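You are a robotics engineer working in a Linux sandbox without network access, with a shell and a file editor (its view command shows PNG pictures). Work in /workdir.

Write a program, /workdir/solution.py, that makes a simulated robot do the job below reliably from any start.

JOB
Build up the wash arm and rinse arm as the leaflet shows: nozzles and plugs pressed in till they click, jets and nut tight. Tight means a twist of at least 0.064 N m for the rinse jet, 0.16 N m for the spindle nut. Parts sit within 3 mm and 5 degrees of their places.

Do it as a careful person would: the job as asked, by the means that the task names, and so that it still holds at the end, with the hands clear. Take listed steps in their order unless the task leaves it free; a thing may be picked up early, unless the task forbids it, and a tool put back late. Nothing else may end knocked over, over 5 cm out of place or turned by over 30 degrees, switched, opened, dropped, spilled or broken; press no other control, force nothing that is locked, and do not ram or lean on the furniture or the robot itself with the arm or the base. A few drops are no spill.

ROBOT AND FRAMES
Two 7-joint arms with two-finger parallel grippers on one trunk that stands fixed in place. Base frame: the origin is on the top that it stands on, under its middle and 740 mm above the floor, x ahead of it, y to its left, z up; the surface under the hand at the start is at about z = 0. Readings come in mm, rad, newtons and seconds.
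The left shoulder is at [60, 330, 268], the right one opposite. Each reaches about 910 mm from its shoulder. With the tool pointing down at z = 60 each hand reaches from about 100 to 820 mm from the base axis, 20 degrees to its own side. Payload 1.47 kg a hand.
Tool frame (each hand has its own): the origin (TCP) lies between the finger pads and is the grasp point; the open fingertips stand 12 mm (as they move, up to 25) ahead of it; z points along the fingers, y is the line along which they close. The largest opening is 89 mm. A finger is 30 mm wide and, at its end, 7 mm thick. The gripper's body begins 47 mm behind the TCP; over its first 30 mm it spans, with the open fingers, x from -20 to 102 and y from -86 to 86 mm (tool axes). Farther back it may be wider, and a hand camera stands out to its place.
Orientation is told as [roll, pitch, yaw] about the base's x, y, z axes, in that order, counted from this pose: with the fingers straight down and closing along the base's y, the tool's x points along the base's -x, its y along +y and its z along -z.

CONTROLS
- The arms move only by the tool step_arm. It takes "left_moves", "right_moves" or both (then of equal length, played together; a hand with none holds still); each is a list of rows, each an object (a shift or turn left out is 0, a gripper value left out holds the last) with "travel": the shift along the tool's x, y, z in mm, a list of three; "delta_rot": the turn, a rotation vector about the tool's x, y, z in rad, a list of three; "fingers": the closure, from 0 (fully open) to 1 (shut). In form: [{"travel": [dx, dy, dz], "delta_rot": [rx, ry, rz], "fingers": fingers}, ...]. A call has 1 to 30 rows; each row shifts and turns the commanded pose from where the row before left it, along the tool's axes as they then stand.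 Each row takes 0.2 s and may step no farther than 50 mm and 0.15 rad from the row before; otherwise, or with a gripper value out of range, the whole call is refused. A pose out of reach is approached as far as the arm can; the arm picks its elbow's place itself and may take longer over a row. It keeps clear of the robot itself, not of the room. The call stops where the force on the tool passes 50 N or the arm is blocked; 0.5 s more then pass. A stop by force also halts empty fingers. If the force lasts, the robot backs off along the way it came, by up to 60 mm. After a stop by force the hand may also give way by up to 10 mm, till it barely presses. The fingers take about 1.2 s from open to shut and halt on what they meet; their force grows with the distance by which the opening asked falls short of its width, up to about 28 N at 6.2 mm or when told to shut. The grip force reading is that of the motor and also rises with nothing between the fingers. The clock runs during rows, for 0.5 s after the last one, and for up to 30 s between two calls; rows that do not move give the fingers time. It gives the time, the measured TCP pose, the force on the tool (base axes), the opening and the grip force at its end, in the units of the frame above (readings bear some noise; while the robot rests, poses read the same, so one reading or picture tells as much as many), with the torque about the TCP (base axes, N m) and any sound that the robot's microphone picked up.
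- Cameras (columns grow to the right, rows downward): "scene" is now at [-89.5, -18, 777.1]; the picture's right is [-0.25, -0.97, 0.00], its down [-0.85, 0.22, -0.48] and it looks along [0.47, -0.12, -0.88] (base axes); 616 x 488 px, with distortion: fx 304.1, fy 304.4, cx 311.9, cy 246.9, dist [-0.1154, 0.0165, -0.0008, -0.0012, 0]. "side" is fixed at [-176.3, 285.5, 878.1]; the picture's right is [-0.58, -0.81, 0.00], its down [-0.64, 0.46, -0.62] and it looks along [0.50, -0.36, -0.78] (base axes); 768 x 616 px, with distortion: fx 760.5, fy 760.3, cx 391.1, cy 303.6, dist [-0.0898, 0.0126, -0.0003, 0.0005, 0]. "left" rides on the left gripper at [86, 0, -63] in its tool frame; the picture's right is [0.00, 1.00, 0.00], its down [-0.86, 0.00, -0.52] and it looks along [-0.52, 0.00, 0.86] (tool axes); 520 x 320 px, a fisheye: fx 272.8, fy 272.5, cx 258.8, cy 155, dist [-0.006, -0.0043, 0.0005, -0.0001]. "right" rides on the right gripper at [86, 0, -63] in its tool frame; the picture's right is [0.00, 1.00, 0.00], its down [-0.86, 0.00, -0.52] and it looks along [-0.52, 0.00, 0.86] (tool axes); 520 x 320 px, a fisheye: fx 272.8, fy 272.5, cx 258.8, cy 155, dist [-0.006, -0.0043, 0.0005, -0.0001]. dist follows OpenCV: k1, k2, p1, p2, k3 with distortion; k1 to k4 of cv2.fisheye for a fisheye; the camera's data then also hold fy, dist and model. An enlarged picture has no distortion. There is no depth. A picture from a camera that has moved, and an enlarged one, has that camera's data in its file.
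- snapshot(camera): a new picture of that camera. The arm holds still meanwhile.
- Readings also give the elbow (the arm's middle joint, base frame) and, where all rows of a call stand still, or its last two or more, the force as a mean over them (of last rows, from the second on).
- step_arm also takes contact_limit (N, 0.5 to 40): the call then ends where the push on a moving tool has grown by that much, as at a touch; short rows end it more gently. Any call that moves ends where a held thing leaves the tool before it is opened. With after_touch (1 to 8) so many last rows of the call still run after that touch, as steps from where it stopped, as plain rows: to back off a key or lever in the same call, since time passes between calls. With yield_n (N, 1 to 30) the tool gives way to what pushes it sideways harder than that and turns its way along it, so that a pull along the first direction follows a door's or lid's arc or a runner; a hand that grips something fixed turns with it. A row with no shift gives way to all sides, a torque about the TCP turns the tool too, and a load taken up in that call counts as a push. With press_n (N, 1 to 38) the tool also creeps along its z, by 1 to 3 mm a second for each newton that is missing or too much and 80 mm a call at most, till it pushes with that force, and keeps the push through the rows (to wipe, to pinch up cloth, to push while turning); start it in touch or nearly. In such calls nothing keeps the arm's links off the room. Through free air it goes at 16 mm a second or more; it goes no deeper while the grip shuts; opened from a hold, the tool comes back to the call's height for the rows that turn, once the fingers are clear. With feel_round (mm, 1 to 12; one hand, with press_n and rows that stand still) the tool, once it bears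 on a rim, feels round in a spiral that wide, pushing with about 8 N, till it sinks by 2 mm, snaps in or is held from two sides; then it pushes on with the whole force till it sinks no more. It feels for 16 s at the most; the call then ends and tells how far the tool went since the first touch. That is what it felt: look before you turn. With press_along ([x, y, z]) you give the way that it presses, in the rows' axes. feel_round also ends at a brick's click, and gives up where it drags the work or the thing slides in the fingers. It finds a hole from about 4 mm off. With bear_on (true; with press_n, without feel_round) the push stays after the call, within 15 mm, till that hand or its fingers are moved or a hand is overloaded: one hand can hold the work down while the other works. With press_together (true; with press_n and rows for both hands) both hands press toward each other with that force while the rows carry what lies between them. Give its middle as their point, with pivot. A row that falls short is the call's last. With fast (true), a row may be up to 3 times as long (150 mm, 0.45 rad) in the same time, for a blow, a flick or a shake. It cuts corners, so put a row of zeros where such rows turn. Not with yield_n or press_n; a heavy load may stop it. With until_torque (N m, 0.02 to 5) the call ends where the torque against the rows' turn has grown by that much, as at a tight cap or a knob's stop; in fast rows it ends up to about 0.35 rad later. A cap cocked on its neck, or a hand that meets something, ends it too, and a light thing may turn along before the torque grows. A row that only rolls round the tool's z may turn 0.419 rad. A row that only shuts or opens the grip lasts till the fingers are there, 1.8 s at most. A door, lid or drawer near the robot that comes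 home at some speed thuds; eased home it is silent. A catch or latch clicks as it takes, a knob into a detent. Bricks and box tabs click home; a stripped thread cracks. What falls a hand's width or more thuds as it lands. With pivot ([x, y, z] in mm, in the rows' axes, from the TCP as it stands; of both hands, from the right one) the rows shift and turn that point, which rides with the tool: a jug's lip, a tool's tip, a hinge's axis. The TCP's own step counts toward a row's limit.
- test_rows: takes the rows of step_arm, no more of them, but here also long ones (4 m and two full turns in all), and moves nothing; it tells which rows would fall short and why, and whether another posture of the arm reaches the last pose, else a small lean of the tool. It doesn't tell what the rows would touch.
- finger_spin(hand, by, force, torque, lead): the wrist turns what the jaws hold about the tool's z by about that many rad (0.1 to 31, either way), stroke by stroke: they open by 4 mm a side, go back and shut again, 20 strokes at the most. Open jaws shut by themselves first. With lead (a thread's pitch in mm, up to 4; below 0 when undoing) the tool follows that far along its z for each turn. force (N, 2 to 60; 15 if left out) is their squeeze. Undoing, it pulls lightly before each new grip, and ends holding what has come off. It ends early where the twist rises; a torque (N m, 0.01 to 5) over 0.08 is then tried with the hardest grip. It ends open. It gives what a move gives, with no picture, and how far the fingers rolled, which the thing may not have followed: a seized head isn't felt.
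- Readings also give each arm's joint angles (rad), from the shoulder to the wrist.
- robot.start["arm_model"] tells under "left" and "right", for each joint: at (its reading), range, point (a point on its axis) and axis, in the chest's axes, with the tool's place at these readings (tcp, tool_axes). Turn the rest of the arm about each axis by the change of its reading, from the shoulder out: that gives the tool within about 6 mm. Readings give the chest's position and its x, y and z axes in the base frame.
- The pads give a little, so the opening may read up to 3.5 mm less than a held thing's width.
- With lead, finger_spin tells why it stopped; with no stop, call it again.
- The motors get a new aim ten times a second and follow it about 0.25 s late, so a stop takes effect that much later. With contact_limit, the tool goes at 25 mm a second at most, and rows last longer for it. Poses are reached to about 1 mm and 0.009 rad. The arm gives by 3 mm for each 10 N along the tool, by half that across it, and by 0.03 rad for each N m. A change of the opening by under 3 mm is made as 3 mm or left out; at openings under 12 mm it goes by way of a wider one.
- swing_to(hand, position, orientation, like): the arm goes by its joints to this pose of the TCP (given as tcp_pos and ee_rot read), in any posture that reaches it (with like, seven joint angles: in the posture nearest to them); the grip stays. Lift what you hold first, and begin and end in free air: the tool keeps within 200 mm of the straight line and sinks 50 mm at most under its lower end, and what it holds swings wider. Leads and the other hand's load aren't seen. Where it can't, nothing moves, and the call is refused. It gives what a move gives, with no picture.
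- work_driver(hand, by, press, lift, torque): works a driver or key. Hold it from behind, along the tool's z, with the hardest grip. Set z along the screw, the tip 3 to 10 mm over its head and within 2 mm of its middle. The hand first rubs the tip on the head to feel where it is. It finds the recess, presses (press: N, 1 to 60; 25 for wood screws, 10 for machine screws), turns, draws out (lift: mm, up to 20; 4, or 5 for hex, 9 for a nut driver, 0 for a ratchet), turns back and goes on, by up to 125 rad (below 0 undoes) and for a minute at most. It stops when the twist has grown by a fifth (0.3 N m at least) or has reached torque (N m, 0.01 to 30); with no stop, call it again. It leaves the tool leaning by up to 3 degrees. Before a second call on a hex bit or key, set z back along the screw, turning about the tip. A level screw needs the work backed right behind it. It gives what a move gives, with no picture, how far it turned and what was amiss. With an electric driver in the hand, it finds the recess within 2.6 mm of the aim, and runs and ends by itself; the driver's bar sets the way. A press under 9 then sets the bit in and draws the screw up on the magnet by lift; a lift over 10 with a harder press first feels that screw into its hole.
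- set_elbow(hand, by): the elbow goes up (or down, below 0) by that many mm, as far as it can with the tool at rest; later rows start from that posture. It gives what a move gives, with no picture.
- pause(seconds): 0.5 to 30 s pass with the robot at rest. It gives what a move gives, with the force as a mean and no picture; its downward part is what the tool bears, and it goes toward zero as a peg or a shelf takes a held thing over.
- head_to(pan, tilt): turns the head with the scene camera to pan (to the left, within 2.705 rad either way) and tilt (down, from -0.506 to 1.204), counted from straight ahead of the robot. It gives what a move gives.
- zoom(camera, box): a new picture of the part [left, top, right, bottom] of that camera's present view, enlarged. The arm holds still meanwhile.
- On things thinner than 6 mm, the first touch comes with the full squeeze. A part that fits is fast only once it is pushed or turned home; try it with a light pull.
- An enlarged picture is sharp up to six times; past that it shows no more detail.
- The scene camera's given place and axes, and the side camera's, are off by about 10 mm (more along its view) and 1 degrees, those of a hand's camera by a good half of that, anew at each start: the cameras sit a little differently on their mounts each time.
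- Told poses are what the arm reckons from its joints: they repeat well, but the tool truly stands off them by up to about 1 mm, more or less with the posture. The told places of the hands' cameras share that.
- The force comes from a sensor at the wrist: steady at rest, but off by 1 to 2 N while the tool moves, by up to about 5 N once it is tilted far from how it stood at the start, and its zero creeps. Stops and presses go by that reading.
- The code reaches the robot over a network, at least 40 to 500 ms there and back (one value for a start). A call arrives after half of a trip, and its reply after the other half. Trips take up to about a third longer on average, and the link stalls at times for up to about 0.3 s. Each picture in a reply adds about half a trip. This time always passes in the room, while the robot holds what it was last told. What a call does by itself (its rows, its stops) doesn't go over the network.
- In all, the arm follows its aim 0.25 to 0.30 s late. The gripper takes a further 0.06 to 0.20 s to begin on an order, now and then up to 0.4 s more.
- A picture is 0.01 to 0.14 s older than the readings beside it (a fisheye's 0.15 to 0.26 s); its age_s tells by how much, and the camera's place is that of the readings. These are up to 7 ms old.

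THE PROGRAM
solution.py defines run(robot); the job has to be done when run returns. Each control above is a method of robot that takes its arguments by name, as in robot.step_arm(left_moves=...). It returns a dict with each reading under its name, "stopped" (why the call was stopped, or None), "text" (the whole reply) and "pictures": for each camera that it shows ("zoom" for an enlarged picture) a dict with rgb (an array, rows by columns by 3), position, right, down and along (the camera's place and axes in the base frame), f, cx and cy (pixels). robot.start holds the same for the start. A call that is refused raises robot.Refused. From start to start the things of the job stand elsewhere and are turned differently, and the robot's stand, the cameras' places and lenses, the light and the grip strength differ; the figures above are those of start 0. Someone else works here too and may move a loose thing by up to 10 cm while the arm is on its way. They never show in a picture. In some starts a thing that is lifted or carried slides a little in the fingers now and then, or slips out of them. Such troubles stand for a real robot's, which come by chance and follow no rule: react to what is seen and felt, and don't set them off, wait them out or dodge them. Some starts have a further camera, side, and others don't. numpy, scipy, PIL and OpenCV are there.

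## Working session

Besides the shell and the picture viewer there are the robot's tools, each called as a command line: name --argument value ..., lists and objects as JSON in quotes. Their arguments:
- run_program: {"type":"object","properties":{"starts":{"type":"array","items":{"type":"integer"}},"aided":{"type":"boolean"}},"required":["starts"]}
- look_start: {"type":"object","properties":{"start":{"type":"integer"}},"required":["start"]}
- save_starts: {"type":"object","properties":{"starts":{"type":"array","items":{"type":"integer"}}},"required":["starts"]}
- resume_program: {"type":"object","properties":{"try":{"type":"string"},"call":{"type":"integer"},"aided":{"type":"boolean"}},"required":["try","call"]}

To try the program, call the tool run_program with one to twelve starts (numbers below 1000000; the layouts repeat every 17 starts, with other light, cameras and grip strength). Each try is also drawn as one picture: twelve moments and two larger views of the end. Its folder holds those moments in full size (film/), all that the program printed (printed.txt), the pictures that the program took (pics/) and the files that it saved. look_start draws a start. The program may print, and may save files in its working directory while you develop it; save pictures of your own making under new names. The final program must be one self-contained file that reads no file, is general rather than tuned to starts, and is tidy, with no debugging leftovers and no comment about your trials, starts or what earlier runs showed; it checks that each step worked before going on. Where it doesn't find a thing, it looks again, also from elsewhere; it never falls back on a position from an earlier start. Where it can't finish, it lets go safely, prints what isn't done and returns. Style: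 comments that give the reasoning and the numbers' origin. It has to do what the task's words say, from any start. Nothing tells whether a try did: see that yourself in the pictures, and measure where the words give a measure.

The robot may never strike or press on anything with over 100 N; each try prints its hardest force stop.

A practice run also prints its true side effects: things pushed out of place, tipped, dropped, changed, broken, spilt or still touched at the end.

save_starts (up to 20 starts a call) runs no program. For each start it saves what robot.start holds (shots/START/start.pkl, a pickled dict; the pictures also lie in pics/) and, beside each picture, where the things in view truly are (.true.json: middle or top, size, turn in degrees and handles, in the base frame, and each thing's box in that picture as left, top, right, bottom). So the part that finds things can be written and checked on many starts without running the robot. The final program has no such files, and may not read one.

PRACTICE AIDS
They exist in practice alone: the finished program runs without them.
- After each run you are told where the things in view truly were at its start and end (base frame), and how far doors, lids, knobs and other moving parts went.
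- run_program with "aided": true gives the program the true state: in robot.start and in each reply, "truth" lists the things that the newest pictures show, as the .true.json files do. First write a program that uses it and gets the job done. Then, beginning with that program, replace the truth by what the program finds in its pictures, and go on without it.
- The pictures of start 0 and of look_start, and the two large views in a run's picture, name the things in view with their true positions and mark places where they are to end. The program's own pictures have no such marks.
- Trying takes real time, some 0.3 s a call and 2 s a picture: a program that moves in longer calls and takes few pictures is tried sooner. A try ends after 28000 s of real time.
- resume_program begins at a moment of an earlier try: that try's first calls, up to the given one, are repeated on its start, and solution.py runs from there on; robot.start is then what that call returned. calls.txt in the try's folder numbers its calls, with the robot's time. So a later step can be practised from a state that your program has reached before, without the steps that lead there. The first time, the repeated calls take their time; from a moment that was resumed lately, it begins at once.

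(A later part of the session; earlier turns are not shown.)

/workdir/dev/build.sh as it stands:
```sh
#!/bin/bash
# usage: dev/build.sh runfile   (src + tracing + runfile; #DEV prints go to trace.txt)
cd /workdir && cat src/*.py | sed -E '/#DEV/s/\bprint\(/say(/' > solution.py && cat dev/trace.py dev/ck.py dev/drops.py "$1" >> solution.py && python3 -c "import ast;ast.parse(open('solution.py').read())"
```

```bash
cd /workdir && cat src/80_job.py src/90_main.py src/00_head.py src/30_bench.py
```

```text
# ---------------------------------------------------------------- the job

HOLD_AT = {WASH_ARM: 178, RINSE_ARM: 102}       # the wash arm is held at its end, the rinse arm between its jets


class Seat:
    """Where a part belongs: on the manifold's axis with its lower end at `height`, or in the arm's hole at `reach`."""

    def __init__(self, scene, kind, height, bar=None, reach=0.0):
        self.scene, self.kind, self.height, self.bar, self.reach = scene, kind, height, bar, reach
        self.pad_gap = 3.0 if bar else 1.5                  # a part that is pressed in may slide a little in the pads
        self.hold_at = -np.sign(reach) * (135 if abs(reach) == 70 else HOLD_AT.get(bar, 0))     # keeps the hands apart
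        self.fastens = bool(bar) or kind is NUT             # a ring or an arm need only lie there
        self.part, self.done = None, False                  # a part may lie on it without being home

    @property
    def base(self):
        return next(part for part in self.scene.built if part.kind is self.bar) if self.bar else self.scene.manifold

    def pose(self):
        if self.bar:
            return self.base.pose * Pose([self.reach, 0, self.kind.middle + self.height])
        return Pose(level(self.base.pose.p) + UP * (self.height + self.kind.middle), self.scene.home(self.kind))

    def goals(self):
        return [self.pose() * Pose([0, 0, 0], about_z(a)) for a in np.radians(range(0, 360, 180 if self.kind in ARMS else 30))]

    def hands(self, nearer_first):
        """Each hand fills the wash arm's holes on its own side, while the other holds the other end."""
        return [HANDS[self.reach < 0]] if self.bar is WASH_ARM else nearer_first

    def takes(self, held):
        """Whether a part is so far into its hole that it may be fast there, or so far down the spindle that it can be left."""
        offset = held.pose.p - self.pose().p
        return norm(level(offset)) < 8 and offset[2] < (10 if self.fastens else 25)

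    def put(self, part, pose):
        """Notes that a part now lies on it."""
        self.clear()
        self.part, part.pose, part.close = part, pose, True
        self.base.carried.append(part)
        self.scene.built.append(part)
        self.scene.update_work()

    def clear(self):
        if self.part:
            self.base.carried.remove(self.part)
            self.scene.built.remove(self.part)
        self.part = None

    def look(self):
        """Finds out whether a part lies on it, or has stopped short of it: in the hole, or on a step of the spindle."""
        self.clear()
        pose = self.pose()
        steps = (0, 4, 8) if self.bar else {0, 8, 20 * (self.kind is BUSH), max(SHOULDER_TOP - self.height, 0)}
        pictures = self.scene.views(pose.p + max(steps) / 2 * UP, min(self.kind.radius, 80) + 20 + max(steps) / 2, 200, self.base)
        views, firmness = [(picture, picture.hidden) for picture in pictures], stiffness([3, 3, 3], [0.1, 0.1, 0.3])
        found = max((Part(self.kind, *fit_widely(views, self.kind.features, pose + step * UP, firmness, (5, 3, 2, 1.2, 0.8)))
                     for step in steps), key=lambda part: part.share)
        print('  on seat?', found.pose.p - pose.p, found, self.kind in ARMS or max(coloured(*view, found) for view in views), 'pic', pictures[0].index)  #DEV
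        if found.share > 0.55 and (self.kind in ARMS or max(coloured(*view, found) for view in views) > 0.3):
            self.put(found, found.pose)
            # The wash arm's bore is wide, as the bush goes into it; so it still has to be centred.
            self.done = not self.fastens and self.kind is not WASH_ARM and found.pose.p[2] - pose.p[2] < 1.5 and found.tilt() < 4
        return bool(self.part)

    def __str__(self):
        return self.kind.name + (f" at {self.reach:+.0f} mm" if self.bar else "")


class Job:
    def __init__(self, robot):
        self.rig = Rig(robot)
        self.eyes = Eyes(self.rig)
        self.scene = scene = Scene(self.rig, self.eyes)
        self.planner = Planner(self.rig, scene)
        self.hands = Hands(self.rig, self.eyes, scene, self.planner)
        # The leaflet's order. Heights on the spindle add up the parts' own; in the arms they count from the hub's middle.
        # The inner jets come first, so that the hand that holds the arm is never near the one that turns.
        self.seats = ([Seat(scene, kind, height) for kind, height in ((SEAL, 39), (THRUST, 48), (WASH_ARM, 56), (BUSH, 60))]
                      + [Seat(scene, NOZZLE, -3, WASH_ARM, reach) for reach in (60, 100, 140, -60, -100, -140)]
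                      + [Seat(scene, PLUG, -3, WASH_ARM, reach) for reach in (-180, 180)]
                      + [Seat(scene, SPACER, 91), Seat(scene, RINSE_ARM, 107)]
                      + [Seat(scene, JET, -1.3, RINSE_ARM, reach) for reach in (70, -70, 135, -135)]
                      + [Seat(scene, TOP_WASHER, 125), Seat(scene, NUT, 134.3)])

    def set_up(self):
        self.eyes.find_bench()
        for hand in HANDS:
            self.rig.park(hand)
        self.eyes.calibrate()
        self.scene.fixtures = [solid.moved(self.eyes.bench) for solid in (*RACKS.values(), *RESTS, MAT, TABLE)]
        self.scene.survey()

    def candidates(self, kind, seat):
        """The loose parts of a kind, the handiest first."""
        def cost(part):
            room = min([norm(part.pose.p - other.pose.p) for other in self.scene.loose if other is not part] + [60])
            return (part.tilt() > 30) - 0.5 * part.close - room / 60 - 2 * min(part.share, 0.6) + norm(part.pose.p - seat.pose().p) / 600

        return sorted((part for part in self.scene.loose if part.kind is kind), key=cost)

    def blocker(self, part, plan):
        """The first thing to move so that `plan`, told which parts to disregard, finds a way."""
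        skin = part.skin(8)
        others = [other for other in self.scene.loose if other is not part and not apart(skin, other.solids(), 110)]
        others.sort(key=lambda other: gap(skin, other.solids()).min())
        return next((others[count] for count in range(min(len(others), 4)) if plan(others[:count + 1])), None)

    def improve(self, part, wish, useful=lambda part: True, depth=2):
        """One step toward having a part upright at a free and useful spot. Gives whether there was one to take."""
        if not part.close:
            try:
                self.scene.measure(part)
                return True
            except NoWay:
                pass
        elif plan := self.planner.better_place(part, wish, useful):
            self.hands.relocate(*plan)
            return True
        other = depth and self.blocker(part, lambda without: self.planner.better_place(part, wish, useful, without))
        print('blocker of', part, ':', other)  #DEV
        return bool(other) and self.improve(other, other.pose.p, depth=depth - 1)

    def turn_bar(self, bar, axes):
        """Turns a fitted arm about the spindle by one of its ends, the one nearer to the robot first."""
        for side in sorted((1, -1), key=lambda side: side * (bar.pose.x[0] + axes[0, 0])):
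            reach = side * HOLD_AT[bar.kind]
            for hand in self.scene.hands_for(bar.pose([reach, 0, 0])):
                if self.planner.on_bar(hand, bar, reach, axes):
                    self.rig.park(OTHER[hand])
                    self.hands.steady(hand, bar, reach, axes)
                    self.hands.let_go(hand)
                    return True
        return False

    def uncover(self, part):
        """Turns a fitted arm away from a part that has come to lie under it or close beside it."""
        for bar in self.scene.bars():
            along, across, _ = bar.pose.local(part.pose.p)
            if abs(across) < 60 and abs(along) < bar.kind.radius + 60:
                return self.turn_bar(bar, about_z(-0.6 * np.sign(along * across)) @ bar.pose.R)
        return False

    def dislodge(self, part):
        """Turns a fallen arm over, or drags a part into the open. That may push others along, so the bench is looked over again."""
        if not part.close:
            return False
        if part.kind in ARMS and part.tilt() > 150 and (plan := self.planner.to_turn_over(part)):
            self.hands.turn_over(*plan)
        elif grasp := self.planner.to_open(part):
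            self.hands.drag(grasp)
        else:
            return False
        self.scene.survey()
        return True

    def fetch(self, seat):
        """A grasp with which a part can go on the seat. Parts are sought, measured, stood up and moved as that needs."""
        ways, search = self.planner.ways_to(seat), self.scene.search(seat.kind)
        for _ in range(20):
            candidates = self.candidates(seat.kind, seat)
            for part in candidates:
                def useful(moved):
                    return self.planner.can_take(moved, ways, seat.hands(self.scene.hands_for(moved.pose.p)), part)

                if part.close and (grasp := self.planner.to_seat(part, seat)):
                    return grasp
                if self.improve(part, (part.pose.p + seat.pose().p) / 2, useful):
                    break
            else:
                if candidates and not self.rig.leeway:
                    self.rig.leeway = 9.0
                elif self.planner.failed:
                    self.planner.failed.clear()
                elif not (any(map(self.uncover, candidates)) or any(map(self.dislodge, candidates)) or next(search, False)):
                    break
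        raise Trouble(f"no {seat.kind.name} is to be had")

    def clear_under(self, zone):
        """Moves the parts that an arm would hang over."""
        stuck = []
        for _ in range(30):
            under = [part for part in self.scene.loose if part.kind in SMALL_KINDS and part not in stuck
                     and (np.abs(self.scene.manifold.pose.local(part.pose.p)[:2]) < zone - 4).all()]
            if not under:
                return
            if not self.improve(under[0], under[0].pose.p):
                stuck.append(under[0])

    def hold_base(self, seat, grasp):
        """The other hand takes hold of the spray arm. Meanwhile the part waits low where it was picked up; if that
        is in the way, above and beyond its seat; and else high up."""
        rig, hand = self.rig, grasp.hand

        def go_ahead():
            for goal in self.planner.placings(grasp, seat.goals())[:1]:
                hover = rig.space(hand).above(goal * grasp.hold)
                rig.go(hand, hover + seat.base.pose.x * np.sign(seat.reach) * 80, hover, *grasp.at(goal))

        for make_room in (lambda: None, go_ahead, lambda: rig.park(hand)):
            try:
                make_room()
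                return self.hands.steady(OTHER[hand], seat.base, seat.hold_at, self.scene.home(seat.bar))
            except NoWay:
                if self.hands.grip[OTHER[hand]]:
                    break
        raise NoWay(f"the {OTHER[hand]} hand can't hold the {seat.bar.name}")

    def bring(self, seat):
        """Brings a part over its seat. Gives the grasp and the part's goal."""
        rig, scene, hands = self.rig, self.scene, self.hands
        if seat.kind in ARMS:
            self.clear_under(WASH_ZONE if seat.kind is WASH_ARM else RINSE_ZONE)
        grasp = self.fetch(seat)
        hands.pick(grasp)
        if seat.bar:
            self.hold_base(seat, grasp)
        goals = self.planner.placings(grasp, seat.goals(), alone=False)
        if not goals:
            raise NoWay(f"the {grasp.hand} hand doesn't reach the seat")
        # The seat is measured again by the hand that will fit the part, as the two arms' reckonings differ.
        # A spray arm would hide the manifold from straight above.
        goal, base = goals[0], seat.base
        aside = 45 * goal.y * np.sign(goal.y @ (SHOULDER[grasp.hand] - goal.p)) * (seat.kind in ARMS)
        picture = hands.carry(grasp, goal, aside)
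        # A jet is heavy enough to tip the rinse arm within its bore's play, which lifts the other end by up to 4 mm.
        firmness = stiffness([1.2, 1.2, 0.01], [0.001, 0.02, 0.01], base.pose.R) if seat.kind is JET else upright(1.5, 0.01)
        pose, share = scene.refit([picture], base, firmness, held=[hands.held(grasp)])
        if share > 0.45:    # the manifold is known by touch, and little of it shows here, so this finding counts half
            goal = pose * base.pose.inverse() * goal if seat.bar else goal + (pose.p - base.pose.p) / 2
        elif 0 < share < 0.3 and not seat.bar:
            raise Trouble("the manifold isn't where it was")
        return grasp, goal

    def take_in_place(self, seat):
        """Takes hold of a part that lies on its seat without being home. Gives the grasp and the part's goal."""
        grasp = self.planner.to_seat(seat.part, seat)
        if not grasp:
            raise NoWay(f"neither hand can take the {seat.kind.name} where it is")
        if seat.bar:
            self.rig.park(grasp.hand)
            self.hands.steady(OTHER[grasp.hand], seat.base, seat.hold_at, self.scene.home(seat.bar))
        else:
            self.rig.park(OTHER[grasp.hand])
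        self.hands.take(grasp)
        pose, home = seat.part.pose, seat.pose()
        place = [*pose.p[:2], home.p[2]] if seat.fastens else home.p
        return grasp, home if seat.kind in ARMS else Pose(place, shortest_turn(pose.z, UP) @ pose.R)

    def mount(self, seat):
        hands, kind = self.hands, seat.kind
        grasp, goal = self.take_in_place(seat) if seat.part else self.bring(seat)
        if seat.bar is WASH_ARM:
            hands.press_in(grasp, goal)
        elif kind is JET:       # both are turned to about twice the twist that counts as tight
            hands.screw_in(grasp, goal, 7.6, 3.7, 0.14)
        elif kind is NUT:
            hands.screw_in(grasp, goal, 12.1, 7.5, 0.3)
        else:
            hands.thread(grasp, goal)
        seat.put(grasp.part, seat.pose() if kind in ARMS else Pose(seat.pose().p, goal.R))
        seat.done = seat.fastens        # the click or the twist has told
        hands.let_go(grasp.hand)
        if seat.bar:
            hands.let_go(OTHER[grasp.hand])
        elif not seat.done:
            lies = hands.confirm(grasp.hand, seat.part, stiffness([1, 1, 1], 0.03), least=0.35)
            if lies.p[2] - seat.pose().p[2] > 3 or angle_between(lies.z, UP) > np.radians(5):
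                raise Trouble(f"the {kind.name} isn't right down")
            seat.done = True

    def line_up(self):
        """Turning the nut may take the arms along, so at the end they are brought back into line."""
        for _ in range(3):
            self.scene.survey()
            off = [bar for bar in self.scene.bars() if angle_between(bar.pose.x, self.scene.home(bar.kind)[:, 0]) > np.radians(2.5)]
            if not off:
                return
            for bar in off[::-1]:
                self.turn_bar(bar, self.scene.home(bar.kind))
        raise Trouble("the arms don't stay in line")

    def free_hands(self, seat, dropped):
        """Lets go of what is fitted or stuck, and puts a carried part down."""
        rig, scene, hands = self.rig, self.scene, self.hands
        carried = None
        for hand in sorted(HANDS, key=lambda h: bool(hands.grip[h] and hands.grip[h].part in scene.bars())):
            grasp = hands.grip[hand]
            if not grasp:
                hands.back_out(hand)
            elif (dropped or grasp.part in scene.loose + scene.built or abs(rig.opening(hand) - grasp.width) > 7
                  or seat and seat.takes(hands.held(grasp)) and (not seat.fastens or hands.is_fast(hand))):
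                hands.let_go(hand)
            else:
                carried = grasp
                rig.rise(hand)
        if carried:
            rig.park(OTHER[carried.hand])
            hands.put_down(carried, self.planner.put_aside(carried, carried.part.pose.p, bool) or carried.part.pose)

    def recover(self, seat, trouble):
        """Frees the hands and finds out how things stand."""
        if seat:
            self.scene.manifold.close = False       # it stands loose, and may have been dragged
        for _ in range(4):
            try:
                self.free_hands(seat, isinstance(trouble, Dropped))
                if self.scene.fixtures:
                    self.scene.survey()
                if seat and not seat.done and seat.look():
                    self.scene.survey()     # the head took it for a loose part
                return
            except SETBACKS as another:
                print('  in recovery:', repr(another))  #DEV
                trouble = another

    def persist(self, step, seat=None, attempts=12):
        """Does a step, and after trouble tries it again. Gives whether it worked."""
        failed, count, self.rig.leeway = self.planner.failed, len(self.planner.failed), 0.0
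        for attempt in range(attempts):
            if len(failed) == count:        # no grasp was to blame this time, so all get another chance
                failed.clear()
            count, self.planner.whim = len(failed), 1.5 * (attempt > 1)
            try:
                step(seat) if seat else step()
                return True
            except SETBACKS as trouble:
                print(f"{seat or step.__name__}: {trouble}")
                print('TROUBLE', seat, repr(trouble), ckpt(self, f't{CALLS[0]}'), '' if isinstance(trouble, Trouble) else traceback.format_exc())  #DEV
                self.recover(seat, trouble)
                if seat and seat.done:
                    return True
        return False

    def give_up(self):
        """What a hand still holds is lowered till it rests on something, and let go there."""
        for hand in HANDS:
            if self.hands.grip[hand]:
                with suppress(Trouble):
                    self.rig.feel(hand, -UP, self.rig.pose(hand).p[2])
                    self.hands.let_go(hand)

    def run(self):
        if self.persist(self.set_up, attempts=3):
            for seat in self.seats:
                print('=====', seat, 't', round(self.rig.state['time_s']), 'real', round(time.time() - T0), 'cpu', round(time.process_time()), ckpt(self, CALLS[0]))  #DEV
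                if not self.persist(self.mount, seat):
                    break
        left = [str(seat) for seat in self.seats if not seat.done]
        if not left and not self.persist(self.line_up, attempts=3):
            left = ["lining up the arms"]
        if left:
            self.give_up()
        print("Not done: " + ", ".join(left) if left else "The wash arm and the rinse arm are built up.")


def run(robot):
    Job(robot).run()
"""Builds up the wash arm and the rinse arm on their manifold, in the leaflet's order.

The hands' cameras are calibrated on the racks and the head's camera on the mat. The head surveys the bench, and a
hand's camera then measures each part by fitting its outline. A part that lies on its side or its head is stood up
first. Rings and arms are centred on the spindle by touch. Nozzles and plugs are pressed in till they click, and the
jets are turned to a torque, while the other hand holds the arm; the nut comes last. Each step is checked by sight,
force or sound, and after trouble it is tried again from a fresh look.

Lengths are in mm, forces in N and angles in rad unless degrees are named. Places are in the base frame.
"""

# ---------------------------------------------------------------- the bench

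MAT_TOP, RACK_TOP, SOCKET_FLOOR = 8.0, 20.0, 10.0       # a part in a rack's hole sits with its lower end at the last
CLUTTER_TOP = 44.0      # no loose part stands higher than this

# What is fixed, in the frame of the mat (origin on the table under its middle), measured in calibrated pictures.
MAT = Solid([-170, -340, 0], [170, 340, MAT_TOP])
RACKS = {"left": Solid([-80, 176, MAT_TOP], [70, 320, RACK_TOP]), "right": Solid([-80, -322, MAT_TOP], [15, -230, RACK_TOP])}
RESTS = [Solid([x - 31, y - 5, MAT_TOP], [x + 31, y + 5, 16]) for x, y in ((-130, 20), (-130, -180), (122, 218), (122, -18))]
TABLE = Solid([-900, -1500, -100], [900, 900, 0])
WALLS = [Solid([-1500, 601.5, -100], [900, 900, 2000]), Solid([420, -1500, -100], [900, 900, 2000])]     # left and ahead
NEXT_PLACE = Solid([-400, -1500, 0], [300, -630, 400])
LEAFLET = Solid([0, -225, -5], [200, 225, 315], Pose([188, 0, 0], about_y(0.52)))       # its stand may be shifted along y
# The head's mast between the arms, in the base frame: the plate that sticks out ahead, the foot, the pole and the head.
MAST = [Solid([-160, -28, 106], [81, 28, 124]), cylinder(52, 0, 106), Solid([-220, -50, 0], [25, 50, 760]),
        Solid([-260, -110, 700], [-20, 110, 950])]
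```

```bash
cd /workdir && cat src/35_parts.py
```

```text
# ---------------------------------------------------------------- the parts

def ramp(value, low, high):
    return np.clip((value - low) / (high - low), 0, 1)


def ratio(rgb, a, b):
    """The log ratio of two channels: it hardly changes between light and shade. The 8 calms the grain in the dark."""
    return np.log((rgb[..., a] + 8) / (rgb[..., b] + 8))


# How like a colour each pixel is, from 0 to 1, in pictures balanced so that the racks' white is 200.
def bluish(rgb):        # the mat
    return ramp(ratio(rgb, 2, 0), 0.25, 0.6)


def not_bluish(rgb):
    return 1 - bluish(rgb)


def blue(rgb):          # blue over green is 0.4 for the mat and 0.7 for a nozzle
    return ramp(ratio(rgb, 2, 1), 0.47, 0.62)


def red(rgb):           # red over green is 0.2 to 0.4 for yellow and brass, 0.7 for orange and 1.3 for red; less in glare
    return ramp(ratio(rgb, 0, 1), 0.25, 0.55) * ramp(ratio(rgb, 1, 2), 0.6, 0.35)


def orange(rgb):
    return ramp(ratio(rgb, 0, 1), 0.3, 0.55) * ramp(ratio(rgb, 1, 2), 0.15, 0.4)


def golden(rgb):        # brass turns olive where it mirrors the mat
    return ramp(np.abs(ratio(rgb, 0, 1) - 0.1), 0.52, 0.4) * ramp(ratio(rgb, 1, 2), 0.1, 0.45) * ramp(ratio(rgb, 0, 2), -0.1, 0.2)


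def green(rgb):
    return ramp(ratio(rgb, 1, 0), 0.25, 0.55) * ramp(ratio(rgb, 1, 2), 0.0, 0.2)


def black(rgb):
    return ramp(rgb.max(-1), 85, 45) * ramp(np.abs(ratio(rgb, 2, 0)), 0.55, 0.3)


def white(rgb):
    return ramp(rgb.min(-1), 110, 150)


def lathe(profile, at=(0, 0, 0), count=36):
    """Points on a body of revolution, from pairs of radius and height."""
    angles = np.linspace(0, 2 * np.pi, count, endpoint=False)
    return np.concatenate([np.c_[r * np.cos(angles), r * np.sin(angles), np.full(count, h)] for r, h in profile]) + at


def slab(quarter, *heights):
    """Points on a prism, from a quarter of its outline."""
    return np.array([[i * x, j * y, h] for x, y in quarter for i in (1, -1) for j in (1, -1) for h in heights], float)


def end_face(body, side):
    return body[side * body[:, 2] > (side * body[:, 2]).max() - 0.1]


class Feature:
    """Edges to look for: the outline of convex bodies, less what lies behind `front`. `signal` tells the colour
    inside it. With `facing` it shows only from one end of the part (+1 or -1), or only from the side (0)."""

    def __init__(self, bodies, signal=None, spacing=1.0, facing=None, front=()):
        self.bodies, self.signal, self.spacing, self.facing, self.front = list(bodies), signal, spacing, facing, list(front)


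# Where the fingers can take a part: the middle along its x and z, half the length along z, and the width.
Band = namedtuple("Band", "x z half width")


class Kind:
    """One kind of part. Its frame has z up along its axis when it is fitted, and the origin in the middle of the
    band that the fingers take it by. Heights are given from its lower end. `bodies` are convex, the main one first."""

    def __init__(self, name, count, colour, band, width, bodies, bore=0.0):
        self.name, self.count, self.colour, self.width, self.bore = name, count, colour, width, bore
        self.middle, self.band = np.mean(band), (band[1] - band[0]) / 2
        self.bodies = [(body if isinstance(body, np.ndarray) else lathe(body)) - UP * self.middle for body in bodies]
        self.points = np.concatenate(self.bodies)
        self.top, self.radius = self.points[:, 2].max(), norm(self.points).max()
        self.solids = [cylinder(norm(b[:, :2]).max(), b[:, 2].min(), b[:, 2].max()) for b in self.bodies]
        self.core = self.solids     # what the hand that grips it has to stay out of
        self.balls = np.array([[0, 0, 0, self.radius]])
        # How far along z the middle of its outline lies.
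        self.bulk = np.average([s.pose.p[2] for s in self.solids], weights=[s.half[0] * s.half[2] for s in self.solids])
        self.bands = [Band(0, 0, self.band, width)]
        self.features = [Feature(self.bodies, colour)]
        for side in (1, -1):
            ends = [(side * body[:, 2]).max() for body in self.bodies]
            beyond = [body for body, end in zip(self.bodies, ends) if end > ends[0]]
            self.features += [Feature([end_face(self.bodies[0], side)], facing=side, front=beyond)]
            self.features += [Feature([end_face(body, side)], facing=side) for body in beyond]
            if bore:
                self.features += [Feature([lathe([(bore / 2, side * (max(ends) - 0.8))])], facing=side)]


class Bar(Kind):
    """A spray arm: a bar along x with blind holes, and a hub. Its polished sides mirror what is round them, so its
    `features` are only the edges of its top faces. `edges` are all that it has, for when it may lie in any way."""

    def __init__(self, name, quarter, thickness, hub, bore, holes):
        super().__init__(name, 1, None, (0, hub[1]), hub[0], [slab(quarter, 0, thickness), [(hub[0] / 2, 0), (hub[0] / 2, hub[1])]], bore)
        self.face, self.half_widths = thickness - self.middle, np.array(quarter, float)
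        rims = [lathe([(size / 2, self.face)], [side * x, 0, 0]) for x, size in holes for side in (1, -1)]
        self.solids[0] = Solid(self.bodies[0].min(0), self.bodies[0].max(0))
        waist = [1, quarter[1][1] / quarter[0][1], 1]      # the bar tapers
        self.core = [Solid(self.bodies[0].min(0) * waist, self.bodies[0].max(0) * waist), self.solids[1]]
        self.balls = np.array([[x, 0, 0, hub[0] / 2] for x in np.linspace(-0.92, 0.92, 15) * quarter[-1][0]])
        self.edges = [Feature(self.bodies, spacing=4, facing=0)]
        for side in (-1, 1):
            face, disc = (end_face(body, side) for body in self.bodies)
            self.features = [Feature([face], None, 4, side, self.bodies[1:]),
                             *[Feature(rims, None, 1.5, side)] * (side > 0),
                             Feature([disc], None, 2, side, [face] * (side < 0)),        # flush underneath
                             Feature([lathe([(bore / 2, side * (self.top - 0.8))])], None, 1.5, side)]
            self.edges += self.features + [Feature(self.bodies, None, 4, side, [face, disc])]

    def band_at(self, reach, half=None):
        """The bar's sides at some distance from the hub, or only their top `2 * half` mm."""
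        half = half or self.solids[0].half[2]
        return Band(reach, self.face - half, half, round(2 * float(np.interp(abs(reach) - FINGER_HALF, *self.half_widths.T)), 1))


def washer(name, colour, outer, bore, height):
    return Kind(name, 1, colour, (0, height), outer, [[(outer / 2, 0), (outer / 2, height)]], bore)


# All sizes in mm, measured in enlarged pictures of calibrated cameras and by gripping.
SEAL = washer("seal ring", green, 54, 35, 8)
THRUST = washer("thrust washer", white, 46, 13, 8)
SPACER = washer("spacer sleeve", golden, 28, 13, 16)
TOP_WASHER = washer("top washer", orange, 32, 13, 8)
BUSH = Kind("bearing bush", 1, black, (22, 31), 38, [[(19, 22.3), (19, 30.7)], [(9, 0), (10, 1), (10, 22.3)]], 13)
NOZZLE = Kind("wash nozzle", 6, blue, (10, 21.5), 20.8, [[(10.4, 10), (10.4, 21.5), (6, 26)], [(3.6, 0), (5.1, 1.5), (5.1, 10)]])
PLUG = Kind("end plug", 2, red, (10.5, 25), 25, [[(12.1, 10.5), (12.1, 24.6), (10.7, 26)], [(5.5, 0), (7, 1.5), (7, 10.5)]])
JET = Kind("rinse jet", 4, golden, (8.5, 19.5), 21,
           [[(10.4, 8.5), (10.4, 19), (9, 20.5)], [(3, 0), (4, 2.5), (4, 8.5)], [(4.8, 20.5), (4, 25)]])
NUT = Kind("spindle nut", 1, black, (12.5, 25), 35.7, [[(17.8, 12.5), (17.8, 25)], [(11.5, 0), (11.5, 12.5)]])
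for stemmed in (BUSH, NOZZLE, PLUG, JET, NUT):      # the second body is the stem
    stemmed.bands.append(Band(0, stemmed.solids[1].pose.p[2], stemmed.solids[1].half[2] - 1, 2 * stemmed.solids[1].half[0]))
LOBES = [(12.1, 7), (17.4, 1.9)]        # the nut's knob is a star: three bars with pointed ends and a chamfered top
STAR = [np.r_[slab(LOBES, -6, 5.6), slab(0.95 * np.array(LOBES), 6.4)] @ about_z(k * np.pi / 3) for k in range(3)]
NUT.features = [Feature(STAR, black)] + [Feature([end_face(b, side) for b in STAR], facing=side) for side in (1, -1)]
WASH_ARM = Bar("wash arm", [(0, 24), (185, 17.6), (192, 15), (197.5, 9), (199.5, 0)], 20, (58, 26), 21,
               [(60, 11), (100, 11), (140, 11), (180, 14.6)])
RINSE_ARM = Bar("rinse arm", [(0, 11.2), (145.5, 9.6), (150.5, 8), (153.5, 4.5), (154.5, 0)], 15, (42, 18), 13,
                [(70, 9), (135, 9)])
ARMS = (WASH_ARM, RINSE_ARM)
# The rinse arm weighs 1.6 N and can be carried by its bar. The wash arm weighs 3.7 N, and tips in such a grip.
RINSE_ARM.bands += [RINSE_ARM.band_at(side * reach) for reach in (40, 70, 100, 135) for side in (1, -1)]
SMALL_KINDS = (SEAL, THRUST, SPACER, TOP_WASHER, BUSH, NOZZLE, PLUG, JET, NUT)

# The manifold's origin is on the table under its axis, so its heights are those of the base frame.
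MANIFOLD = Kind("manifold", 1, None, (0, 0), 140, [
    [(69.4, 8), (69.4, 19.3)], [(34.4, 28.8), (30, 39)], [(16.5, 39), (16.5, 46), (15, 47.5)], [(6, 48), (6, 132.4)],
    [(4, 132.4), (4, 145.5), (3.2, 146.4)]])
MANIFOLD.solids += [cylinder(62.5, 19, 25), cylinder(48, 19, 29)]       # the bolts' heads, and the foot's slope
MANIFOLD.features = [Feature([lathe([(69.4, 19.3)], count=90)], spacing=3, front=MANIFOLD.bodies[1:]),
                     Feature([lathe([(5.4, 24.1)], 57 * toward(np.pi / 4 + k * np.pi / 2)) for k in range(4)], spacing=2,
                             front=MANIFOLD.bodies[1:]),
                     Feature([lathe([(30, 39.2)], count=60)], spacing=2, front=MANIFOLD.bodies[2:]),
                     Feature(MANIFOLD.bodies[3:], spacing=1.5)]


class Part:
    """A part where it was last seen or put. `close` tells that a hand's camera has measured it there."""

    def __init__(self, kind, pose, share=1.0, close=False):
        self.kind, self.pose, self.share, self.close = kind, pose, share, close
        self.carried = []       # the parts that are fitted to it

    def move(self, pose):
        for part in self.carried:
            part.move(pose * self.pose.inverse() * part.pose)
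        self.pose = pose

    def blend(self, pose):
        """Goes halfway to a new finding, where that is no surer than the earlier ones."""
        self.move(Pose((self.pose.p + pose.p) / 2, turn(turn_of(pose.R @ self.pose.R.T) / 2) @ self.pose.R))

    def heights(self):
        z = self.pose(self.kind.points)[:, 2]
        return z.min(), z.max()

    def bounds(self):
        """Solids that surely hold the part. From the head alone, it isn't sure which way a turned part lies."""
        if self.close or self.kind in ARMS or len(self.kind.bodies) == 1:
            return [solid.grown(1 if self.close else 4) for solid in self.solids()]
        low, high = self.heights()
        return [cylinder(self.kind.radius + 3, low - 4, high + 5, Pose(level(self.pose.p)))]

    def bodies(self):
        return [self.pose(body) for body in self.kind.bodies]

    def features(self):
        return self.kind.edges if self.kind in ARMS and self.tilt() > 25 else self.kind.features

    def solids(self):
        return [solid.moved(self.pose) for solid in self.kind.solids]

    def skin(self, spacing):
        return np.concatenate([solid.skin(spacing) for solid in self.solids()])

    def tilt(self):
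        return np.degrees(angle_between(self.pose.z, UP))

    def roll(self):
        """How far an arm is turned about its length: 0 when it is the right way up."""
        return np.arctan2(self.pose.y[2], self.pose.z[2])

    def __repr__(self):  #DEV
        return f"{self.kind.name.split()[-1] if self.kind in (NOZZLE, PLUG, JET, NUT, BUSH) else self.kind.name.split()[0]}{np.round(self.pose.p, 1)} t{self.tilt():.0f} a{np.degrees(heading(self.pose.z if self.tilt() > 30 and self.tilt() < 150 else self.pose.x)):.0f} s{self.share:.2f}{'' if self.close else '?'}"  #DEV
```

```bash
cd /workdir && cat src/50_vision.py
```

```text
# ---------------------------------------------------------------- pictures

class Camera:
    """A camera's lens, and what calibration adds: its true seat on the mount and the colour of its white."""

    def __init__(self, name, data):
        self.name, self.size = name, data["rgb"].shape[1::-1]
        self.matrix = np.array([[data["f"], 0, data["cx"]], [0, data["fy"], data["cy"]], [0, 0, 1]])
        self.distortion, self.fisheye = np.array(data["dist"], float), data["model"] == "fisheye"
        self.mount, self.white = Pose([0, 0, 0]), np.ones(3)

    def pixels(self, points):
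        """Where points, given in the camera's frame, fall in its plain (distorted) view."""
        project = cv2.fisheye.projectPoints if self.fisheye else cv2.projectPoints
        return project(points.reshape(-1, 1, 3), np.zeros(3), np.zeros(3), self.matrix, self.distortion)[0].reshape(-1, 2)


def told_pose(data):
    u, _, vt = np.linalg.svd(np.stack([data["right"], data["down"], data["along"]], 1))
    return Pose(data["position"], u @ vt)


class Picture:
    """A picture without distortion. `hidden` marks the pixels that the robot itself covers."""

    def __init__(self, rgb, pose, f, centre):
        self.rgb, self.pose, self.f, self.centre = rgb, pose, f, np.array(centre, float)
        self.hidden = np.zeros(rgb.shape[:2], np.uint8)

    def project(self, points):
        c = self.pose.local(points)
        return self.f * c[..., :2] / np.maximum(c[..., 2:], 1.0) + self.centre

    def rays(self, uv):
        return np.concatenate([(uv - self.centre) / self.f, np.ones(np.shape(uv)[:-1] + (1,))], -1) @ self.pose.R.T

    def hit(self, uv, z):
        """Where the lines of sight meet the level z."""
        rays = self.rays(np.asarray(uv, float))
        return self.pose.p + rays * (z - self.pose.p[2]) / rays[..., 2:]

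    def scale(self, point):
        """Pixels per mm at a point."""
        return self.f / max(self.pose.local(point)[2], 1.0)

    @staticmethod
    def sample(image, uv, outside=0):
        uv = uv.astype(np.float32)
        return cv2.remap(image, uv[..., 0], uv[..., 1], cv2.INTER_LINEAR, borderValue=outside)

    def cover(self, bodies, margin):
        """`hidden`, and with it the pixels of convex bodies (each a set of points), widened by so many pixels."""
        mask = self.hidden.copy()
        for points in bodies:
            points = points[self.pose.local(points)[:, 2] > 8]
            if len(points) > 2:
                hull = cv2.convexHull(self.project(points).clip(-8000, 8000).astype(np.int32))
                cv2.fillConvexPoly(mask, hull, 255)
                cv2.polylines(mask, [hull], True, 255, 1 + 2 * int(margin))
        return mask

    def shows(self, uv, mask):
        return self.sample(mask, uv[None], 255)[0] == 0 if len(uv) else np.zeros(0, bool)


def overhead(pictures, low, high, scale):
    """Joins pictures taken from one place into one that looks straight down from there, so that things on the
    table have the same size all over it: `scale` pixels per mm, between the corners low and high."""
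    eye = pictures[0].pose.p
    whole = Picture(np.zeros((int((high[0] - low[0]) * scale), int((high[1] - low[1]) * scale), 3), np.float32),
                    Pose(eye, [[0, -1, 0], [-1, 0, 0], [0, 0, -1]]), eye[2] * scale,
                    [(high[1] - eye[1]) * scale, (high[0] - eye[0]) * scale])
    table = whole.hit(np.moveaxis(np.indices(whole.hidden.shape)[::-1], 0, -1), 0.0)
    best = np.zeros(whole.hidden.shape)
    for picture in pictures:
        uv = picture.project(table)
        depth = np.minimum(uv, np.array(picture.hidden.shape[::-1]) - 1 - uv).min(-1)
        chosen = (depth > best) & (picture.sample(picture.hidden, uv) == 0)
        whole.rgb[chosen], best[chosen] = picture.sample(picture.rgb, uv)[chosen], depth[chosen]
    whole.hidden[best == 0] = 255
    return whole


def find_rectangle(picture, signal, size, z, middle, span, yaws):
    """The pose of the level rectangle, within `span` of a place, that holds most of a signal and has least of it round."""
    step, best = 2.0, (-np.inf, None)
    along = np.arange(-span - max(size) / 2 - 20, span + max(size) / 2 + 20, step)
    grid = np.stack(np.meshgrid(along, along, [0], indexing="ij"), -1)[:, :, 0]
    inner, outer = [tuple(2 * int((s + extra) / step / 2) + 1 for s in size[::-1]) for extra in (0, 30)]
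    for yaw in yaws:
        frame = Pose([middle[0], middle[1], z], about_z(yaw))
        uv = picture.project(frame(grid))
        value = (signal(picture.sample(picture.rgb, uv)) - 0.5) * (picture.sample(picture.hidden, uv, 255) == 0)
        score = 2 * cv2.boxFilter(value, -1, inner, normalize=False) - cv2.boxFilter(value, -1, outer, normalize=False)
        score[np.abs(grid).max(-1) > span] = -np.inf
        if score.max() > best[0]:
            best = score.max(), Pose(frame(grid.reshape(-1, 3)[score.argmax()]), frame.R)
    return best[1]


# ---------------------------------------------------------------- fitting outlines

def in_front(picture, points):
    """A long convex body, cut off where it would pass behind the camera."""
    depth = picture.pose.local(points)[:, 2:] - 40
    ahead = depth[:, 0] > 0
    if ahead.all() or not ahead.any():
        return points
    cuts = points[ahead, None] + (points[~ahead] - points[ahead, None]) * depth[ahead, None] / (depth[ahead, None] - depth[~ahead])
    return np.r_[points[ahead], cuts.reshape(-1, 3)]


def outline(picture, feature, pose, spacing):
    """Points on a feature's outline, `spacing` pixels apart, and their outward normals in the picture."""
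    hulls = []
    for body in feature.bodies + feature.front:
        points = in_front(picture, pose(body))
        uv = picture.project(points)
        order = cv2.convexHull(uv.astype(np.float32), returnPoints=False).ravel()
        sides = uv[np.r_[order[1:], order[0]]] - uv[order]
        hulls.append((points[order], uv[order], unit(sides[:, ::-1] * [1, -1]), norm(sides)))
    found, normals = [], []
    for i, (corners, _, outward, lengths) in enumerate(hulls[:len(feature.bodies)]):
        ends = np.cumsum(lengths)
        along = np.arange(spacing / 2, min(ends[-1], 8000), spacing)
        k = np.searchsorted(ends, along)
        points = corners[k] + (1 - (ends[k] - along) / lengths[k])[:, None] * (corners[(k + 1) % len(corners)] - corners[k])
        uv, free = picture.project(points), np.ones(len(k), bool)
        for _, other, other_outward, _ in hulls[:i] + hulls[i + 1:]:
            free &= (uv @ other_outward.T - (other * other_outward).sum(1)).max(1) > 1.5
        found.append(points[free])
        normals.append(outward[k][free])
    return np.concatenate(found), np.concatenate(normals)


def both_sides(profiles):
    """The means over the three pixels before and the three after each place along profiles."""
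    sums = np.cumsum(profiles, 1) / 3
    return sums[:, 4:-6] - sums[:, 1:-9], sums[:, 8:-2] - sums[:, 5:-5]


def find_edges(picture, signal, uv, normals, reach):
    """Looks along each normal, `reach` pixels either way, for the sharpest step: shadows and mirror images on the
    table are blurred. A step that leaves the signal's colour is preferred, but glare can wash any colour out.
    The edge is put at the middle of the change, as blur doesn't shift that. Gives the places and the steps."""
    along = np.arange(-reach - 5, reach + 6)
    colours = picture.sample(picture.rgb, uv[:, None] + along[:, None] * normals[:, None])
    inner, outer = both_sides(np.sqrt(colours))
    drop = np.sqrt(norm(inner - outer) / 5)
    if signal:
        inner, outer = both_sides(signal(colours))
        drop = drop * (0.8 + 0.6 * (inner - outer))
    best = (drop * (1 - 0.3 * (along[5:-5] / reach) ** 2)).argmax(1)
    rows, near = np.arange(len(uv))[:, None], best[:, None] + np.arange(2, 9)
    change = ((colours[rows, near + 1] - colours[rows, near - 1]) ** 2).sum(-1) ** 1.5 + 1e-6
    return uv + ((change * along[near]).sum(1) / change.sum(1))[:, None] * normals, drop[rows[:, 0], best]


class Edges:
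    """Edges found in a picture for points of a model. Each edge and the camera span a plane that its point has to lie in."""

    def __init__(self, picture, mask, pose, features, reach, floor):
        self.eye, scale = picture.pose.p, picture.scale(pose.p)
        points, planes, drops = [np.zeros((0, 3))], [np.zeros((0, 3))], [np.zeros(0)]
        end_on = unit(self.eye - pose.p) @ pose.z
        for feature in features:
            if feature.facing not in (None, np.sign(end_on) * (abs(end_on) > 0.2)):
                continue
            found, normals = outline(picture, feature, pose, max(feature.spacing * scale, 2.5))
            uv = picture.project(found)
            shown = picture.shows(uv + 4 * normals, mask) & picture.shows(uv - 4 * normals, mask) & (found[:, 2] > floor)
            if shown.any():
                uv, drop = find_edges(picture, feature.signal, uv[shown], normals[shown], max(2, int(reach * scale)))
                points.append(pose.local(found[shown]))
                planes.append(unit(np.cross(picture.rays(uv), picture.rays(uv + normals[shown, ::-1] * [-1, 1]))))
                drops.append(drop)
        self.points, self.planes = np.concatenate(points), np.concatenate(planes)
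        self.weights = ramp(np.concatenate(drops), 0.25, 0.5)

    def misses(self, pose):
        return ((pose(self.points) - self.eye) * self.planes).sum(1)


def stiffness(shift, twist, axes=np.eye(3)):
    """How firmly a pose is known, from its likely errors along (mm) and about (rad) three axes."""
    spread = np.r_[np.broadcast_to(shift, 3), np.broadcast_to(twist, 3)]
    both = np.kron(np.eye(2), axes)
    return both @ np.diag(spread ** -2.0) @ both.T


def upright(shift, twist):
    """The firmness of a thing that stands at a known height, and can only slide and turn."""
    return stiffness([shift, shift, 0.01], [0.001, 0.001, twist])


def fit(views, features, start, firmness, reaches=(5, 2.5, 1.2, 0.8), floor=-np.inf):
    """Moves a model from `start` till its outlines lie on the edges in the views (pairs of picture and mask).
    What lies under the level `floor` is hidden. Gives the pose, the share of the outline that has an edge on it, and the edges."""
    pose = start
    for reach in reaches:
        edges = [Edges(picture, mask, pose, features, reach, floor) for picture, mask in views]
        planes, weights = np.concatenate([e.planes for e in edges]), np.concatenate([e.weights for e in edges])
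        if len(weights) < 8:
            return start, 0.0, edges
        noise = max(0.15, reach / 4)
        for _ in range(4):
            misses = np.concatenate([e.misses(pose) for e in edges])
            slopes = np.c_[planes, np.cross(np.concatenate([e.points for e in edges]) @ pose.R.T, planes)]
            # Neighbouring edges err together, so that about six of them tell as much as a single one would.
            weighted = slopes.T * weights / (noise ** 2 + misses ** 2) / 6
            off = np.r_[pose.p - start.p, turn_of(pose.R @ start.R.T)]
            step = -np.linalg.solve(weighted @ slopes + firmness, weighted @ misses + firmness @ off)
            pose = Pose(pose.p + step[:3], turn(step[3:]) @ pose.R)
    misses = np.concatenate([e.misses(pose) for e in edges])
    return pose, float(np.mean(weights / (1 + (misses / (0.3 + 0.3 * reaches[-1])) ** 4))), edges


def fit_widely(views, features, start, firmness, reaches, floor=-np.inf):
    """Like `fit`, without the edges. Shiny steel has false edges near the true ones, so where the fit is poor
    it is begun again from poses that are drawn as widely as the firmness allows."""
    pose, share, _ = fit(views, features, start, firmness, reaches, floor)
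    if share < 0.6:
        draws = np.random.default_rng(0).multivariate_normal(np.zeros(6), 2 * np.linalg.inv(firmness), 50)
        fits = [fit(views, features, Pose(start.p + d[:3], turn(d[3:]) @ start.R), firmness, reaches, floor) for d in draws]
        best = max(fits, key=lambda entry: entry[1])
        if best[1] > max(0.55, share + 0.1):
            return best[:2]
    return pose, share


def fit_any_way(views, kind, starts, floor):
    """The best fit of a spray arm that may lie on any side and lean on anything. The starts are tried at eight rolls,
    and the best outcomes are then varied at random, four times over. Stray edges score up to 70, a real arm 90 or more."""
    rng, eye = np.random.default_rng(0), views[0][0].pose.p

    def tried(start):
        # Edges that are found count for it and those that aren't against it, so that the holes tell top from bottom.
        pose, share, edges = fit(views, kind.edges, start, stiffness(10, [0.3, 0.1, 0.1], start.R), (6, 4, 2.5, 1.5))
        points = pose(kind.points)
        sunk, afloat = (floor(points) - points[:, 2]).max() - 2, points[:, 2].min() - 25
        return pose, (share - 0.35) * sum(len(e.points) for e in edges) - 3 * max(sunk, afloat, 0)

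    def varied(pose):       # what a picture leaves most open: the ends' distances, the place along the bar, the roll
        ends = pose([[-kind.radius, 0, 0], [kind.radius, 0, 0]])
        ends += rng.normal(0, 15, (2, 1)) * unit(eye - ends) + rng.normal(0, 5, (2, 3))
        axes = shortest_turn(pose.x, ends[1] - ends[0]) @ pose.R
        roll = rng.normal(0, 0.3) + rng.choice([0, 0, 0, -0.5, 0.5, 1]) * np.pi
        return Pose(ends.mean(0) + rng.normal(0, 16) * axes[:, 0], axes @ turn([roll, 0, 0]))

    found = [tried(start * Pose([0, 0, 0], turn([k * np.pi / 4, 0, 0]))) for start in starts for k in range(8)]
    for keep in (12, 6, 2, 1):
        found.sort(key=lambda entry: -entry[1])
        found += [tried(varied(pose)) for pose, _ in found[:keep] for _ in range(72 // keep)]
    pose, score = max(found, key=lambda entry: entry[1])
    return Part(kind, pose, float(score) / 150)


# ---------------------------------------------------------------- recognising parts

def peaks(score, least, apart):
    """The pixels where a score is highest within a distance, the highest first."""
    rows, columns = np.nonzero((score > least) & (score == ndimage.maximum_filter(score, 1 + 2 * int(apart * 0.7))))
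    kept = []
    for k in np.argsort(-score[rows, columns]):
        uv = np.array([columns[k], rows[k]], float)
        if all(norm(uv - other) > apart for other in kept):
            kept.append(uv)
    return kept


def blobs(flat, kind):
    """Lines of sight to the patches of a kind's colour and size in an overhead picture."""
    radius = min(kind.width / 2, 25) * flat.f / (flat.pose.p[2] - 20)
    reach = int(radius * 1.5) + 1
    distance = np.hypot(*np.mgrid[-reach:reach + 1, -reach:reach + 1]) / radius
    inside = ramp(distance, 1.05, 0.8) * (distance > 0.9 * kind.bore / kind.width)
    around = (distance > 1.15) & (distance < 1.5)
    template = (inside / inside.sum() - 0.6 * around / around.sum()).astype(np.float32)
    rgb = flat.rgb
    if kind.colour is black:        # against its own background, as the table is dark in places and glares in others
        background = cv2.medianBlur(rgb.max(-1).clip(0, 255).astype(np.uint8), 4 * int(radius) + 1)
        rgb = rgb * (105 / np.clip(background, 60, 150).astype(np.float32))[..., None]
    score = cv2.filter2D(kind.colour(rgb) * (flat.hidden == 0), -1, template, borderType=cv2.BORDER_CONSTANT)
    return peaks(score, 0.36, 1.3 * radius)


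def search_outline(flat, kind):
    """The four likeliest places of a steel part, each with its four best level poses. The directions of its edges
    are matched all over an overhead picture; they are doubled, so that the sign doesn't count."""
    z, yaws = (kind.middle + 12, range(0, 180, 2)) if kind in ARMS else (0.0, range(0, 90, 10))
    shade = np.sqrt(flat.rgb)
    field = ((cv2.Sobel(shade, -1, 1, 0) + 1j * cv2.Sobel(shade, -1, 0, 1)) ** 2).sum(-1)
    field *= ramp(np.sqrt(np.abs(field)), 1, 5) / (np.abs(field) + 1e-6) * (cv2.dilate(flat.hidden, np.ones((5, 5))) == 0)
    size = [fft.next_fast_len(n + 120) for n in field.shape]
    spectrum = fft.fft2(ndimage.gaussian_filter(field, 1.0).astype(np.complex64), size)
    face, found = kind.bodies[0][:, 2].max(), []
    for yaw in np.radians(yaws):
        template, pose = np.zeros(size, np.complex64), Pose(flat.hit([0, 0], z + face), about_z(yaw))
        for feature in kind.features[:2]:
            points, normals = outline(flat, Feature(body * [1, 1, 0] for body in feature.bodies), pose, 1.0)
            u, v = flat.project(points).round().astype(int).T
            template[v, u] = (normals @ [1, 1j]) ** 2
        score = fft.ifft2(spectrum * fft.fft2(template).conj()).real[:field.shape[0], :field.shape[1]]
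        found += [(Pose(flat.hit([u, v], z + face) - face * UP, pose.R), score[int(v), int(u)] / np.abs(template).sum())
                  for u, v in peaks(score, score.max() / 2, 40)[:3]]
    poses, places = [pose for pose, _ in sorted(found, key=lambda entry: -entry[1])], []
    while poses and len(places) < 4:
        here = [pose for pose in poses if norm(pose.p - poses[0].p) < 50]
        poses = [pose for pose in poses if pose not in here]
        places.append(here[:4])
    return places


def rest_on(kind, axes, place, floor):
    """The pose in which a part with these axes touches the level `floor`."""
    return Pose([place[0], place[1], floor - (kind.points @ axes[2]).min()], axes)


def tilted(*tilts):
    return [about_z(k * np.pi / 6) @ about_y(np.radians(tilt)) for tilt in tilts for k in range(12)]


def attitudes(kind):
    """The ways in which a part may lie. One with a stem lies on the side of its head, but the bush tips on to
    its stem, by atan(9 / 22), and a jet may also rest on its spout, by atan(5 / 4.5)."""
    upright = [about_z(k * np.pi / 9) for k in range(3 if kind is NUT else 1)]
    if len(kind.bodies) == 1:
        return upright + [about_z(k * np.pi / 4) @ about_y(np.pi / 2) for k in range(4 if kind is SPACER else 0)]
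    return upright + [about_y(np.pi) @ axes for axes in upright] + tilted(*{BUSH: [68], JET: [90, 138]}.get(kind, [90]))


def coloured(picture, mask, part):
    """How far a part's outline is filled with its colour: 0.7 or more for a real one, little for a fit to stray edges."""
    uv = picture.project(np.concatenate([0.7 * body + 0.3 * body.mean(0) for body in part.bodies()]))
    uv = uv[picture.shows(uv, mask)]
    return part.kind.colour(picture.sample(picture.rgb, uv[None])).mean() if len(uv) else 0.0


def recognise(views, kind, sight, floors):
    """The best fit of a kind of part on a line of sight (a picture and a pixel). It is first tried in each way that it
    can rest on one of the levels `floors`. It is then let free, as it may lean on something."""
    def refit(part, height, tilt, reaches):
        spin = 0.25 if kind is NUT or abs(part.pose.z[2]) < 0.9 else tilt
        in_socket = SOCKET_FLOOR in floors and part.pose.z[2] > 0.99 and abs(part.pose.p[2] - kind.middle - SOCKET_FLOOR) < 1.5
        return Part(kind, *fit(views, kind.features, part.pose, stiffness([4, 4, height], [tilt, tilt, spin]), reaches,
                               RACK_TOP if in_socket else -np.inf)[:2], close)

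    def best(parts, count=1):
        return sorted(parts, key=lambda part: -part.share)[:count]

    def rested(ways, offsets=(0,)):
        for axes in ways:
            for floor in floors:
                if floor != SOCKET_FLOOR or (axes[2, 2] > 0.99 and kind in (NOZZLE, PLUG, JET)):
                    middle = sight[0].hit(sight[1], rest_on(kind, axes, np.zeros(2), floor)(kind.bulk * UP)[2])
                    for offset in offsets:
                        yield refit(Part(kind, Pose(middle - kind.bulk * axes[:, 2] + offset, axes)), 0.05, 0.002,
                                    (0.25 * kind.width, 0.13 * kind.width, 1.5))

    close = len(views) > 1
    resting = list(rested(attitudes(kind)))
    if kind.colour is black and best(resting)[0].share < 0.65:      # its shadow may have drawn the line of sight aside
        resting += rested(attitudes(kind), [0.22 * kind.width * toward(k * np.pi / 3) for k in range(6)])
    # The arm's own reckoning is off by up to 1 mm, so the height is not held quite fast.
    fine = (1.5, 1, 0.8, 0.8) if close else (2, 1.5, 1.5)
    part = best(refit(part, 0.12, 0.002, fine) for part in best(resting, 3))[0]
    if part.share > (0.9 if close else 0.7):
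        return part
    starts = best(resting, 4)
    if close and part.share < 0.75:
        starts += best(rested(tilted(30, 60, 120, 150)), 5)
    leaning = best(refit(part, 3 if close else 1, 0.2, (5, 4, 3) + fine) for part in starts)[0]
    return leaning if leaning.share > part.share + 0.25 * (1.05 - part.share) else part
```

```bash
cd /workdir && grep -h "^measured" runs/04[3-8]_*/trace.txt | sed -e 's/.*-> //' | awk '{print}' | sed -E 's/\[[^]]*\]//' | sort -k4 | awk '{printf "%s | ", $0; if (NR%4==0) print ""}' | head -60; echo; cat dev/resume.sh; cat dev/r_armdrop.py; cat /tmp/body.py
```

```text
#!/bin/bash
# dev/resume.sh run ckpt bodyfile : builds solution.py that unpacks the checkpoint into `job` and runs the body
cd /workdir && { echo "import base64"; echo "CK = '$(base64 -w0 runs/$1/ck_$2.pkl)'"; echo "def run(robot):"; echo "    job = unpack(base64.b64decode(CK), robot); CALLS[0] = ${2#t}; rig, scene, hands = job.rig, job.scene, job.hands"; echo "    if not hasattr(rig, 'axes'): rig.axes = {h: rig.pose(h).R for h in HANDS}"; echo "    try:"; sed 's/^/        /' $3; echo "    except Exception as e:"; echo "        say(traceback.format_exc()); print('FAIL', repr(e)); ckpt(job, 'fail')"; echo "    save_log()"; } > /tmp/runfile.py && dev/build.sh /tmp/runfile.py
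def run(robot):
    job = Job(robot); seed = int(robot.start['left_tcp_pos'][0] * 10 + robot.start['right_tcp_pos'][1] * 10) % 9973
    try:
        job.persist(job.set_up)
        for seat in job.seats[:4] + job.seats[12:14]:
            say('=====', seat, 't', round(job.rig.state['time_s']), 'real', round(time.time() - T0), ckpt(job, CALLS[0]))
            if not (stress(job, seat, 2 if seat.kind is WASH_ARM else 3, seed) if seat.kind in ARMS else job.persist(job.mount, seat)): break
    except Exception as e: say(traceback.format_exc()); print('FAIL', repr(e)); ckpt(job, 'fail')
    say('END t', job.rig.state['time_s'], 'real', round(time.time() - T0), 'cpu', round(time.process_time()))
    save_log()
seat = job.seats[2]
job.recover(seat, Dropped('x'))
stress(job, seat, 0, 1)
```

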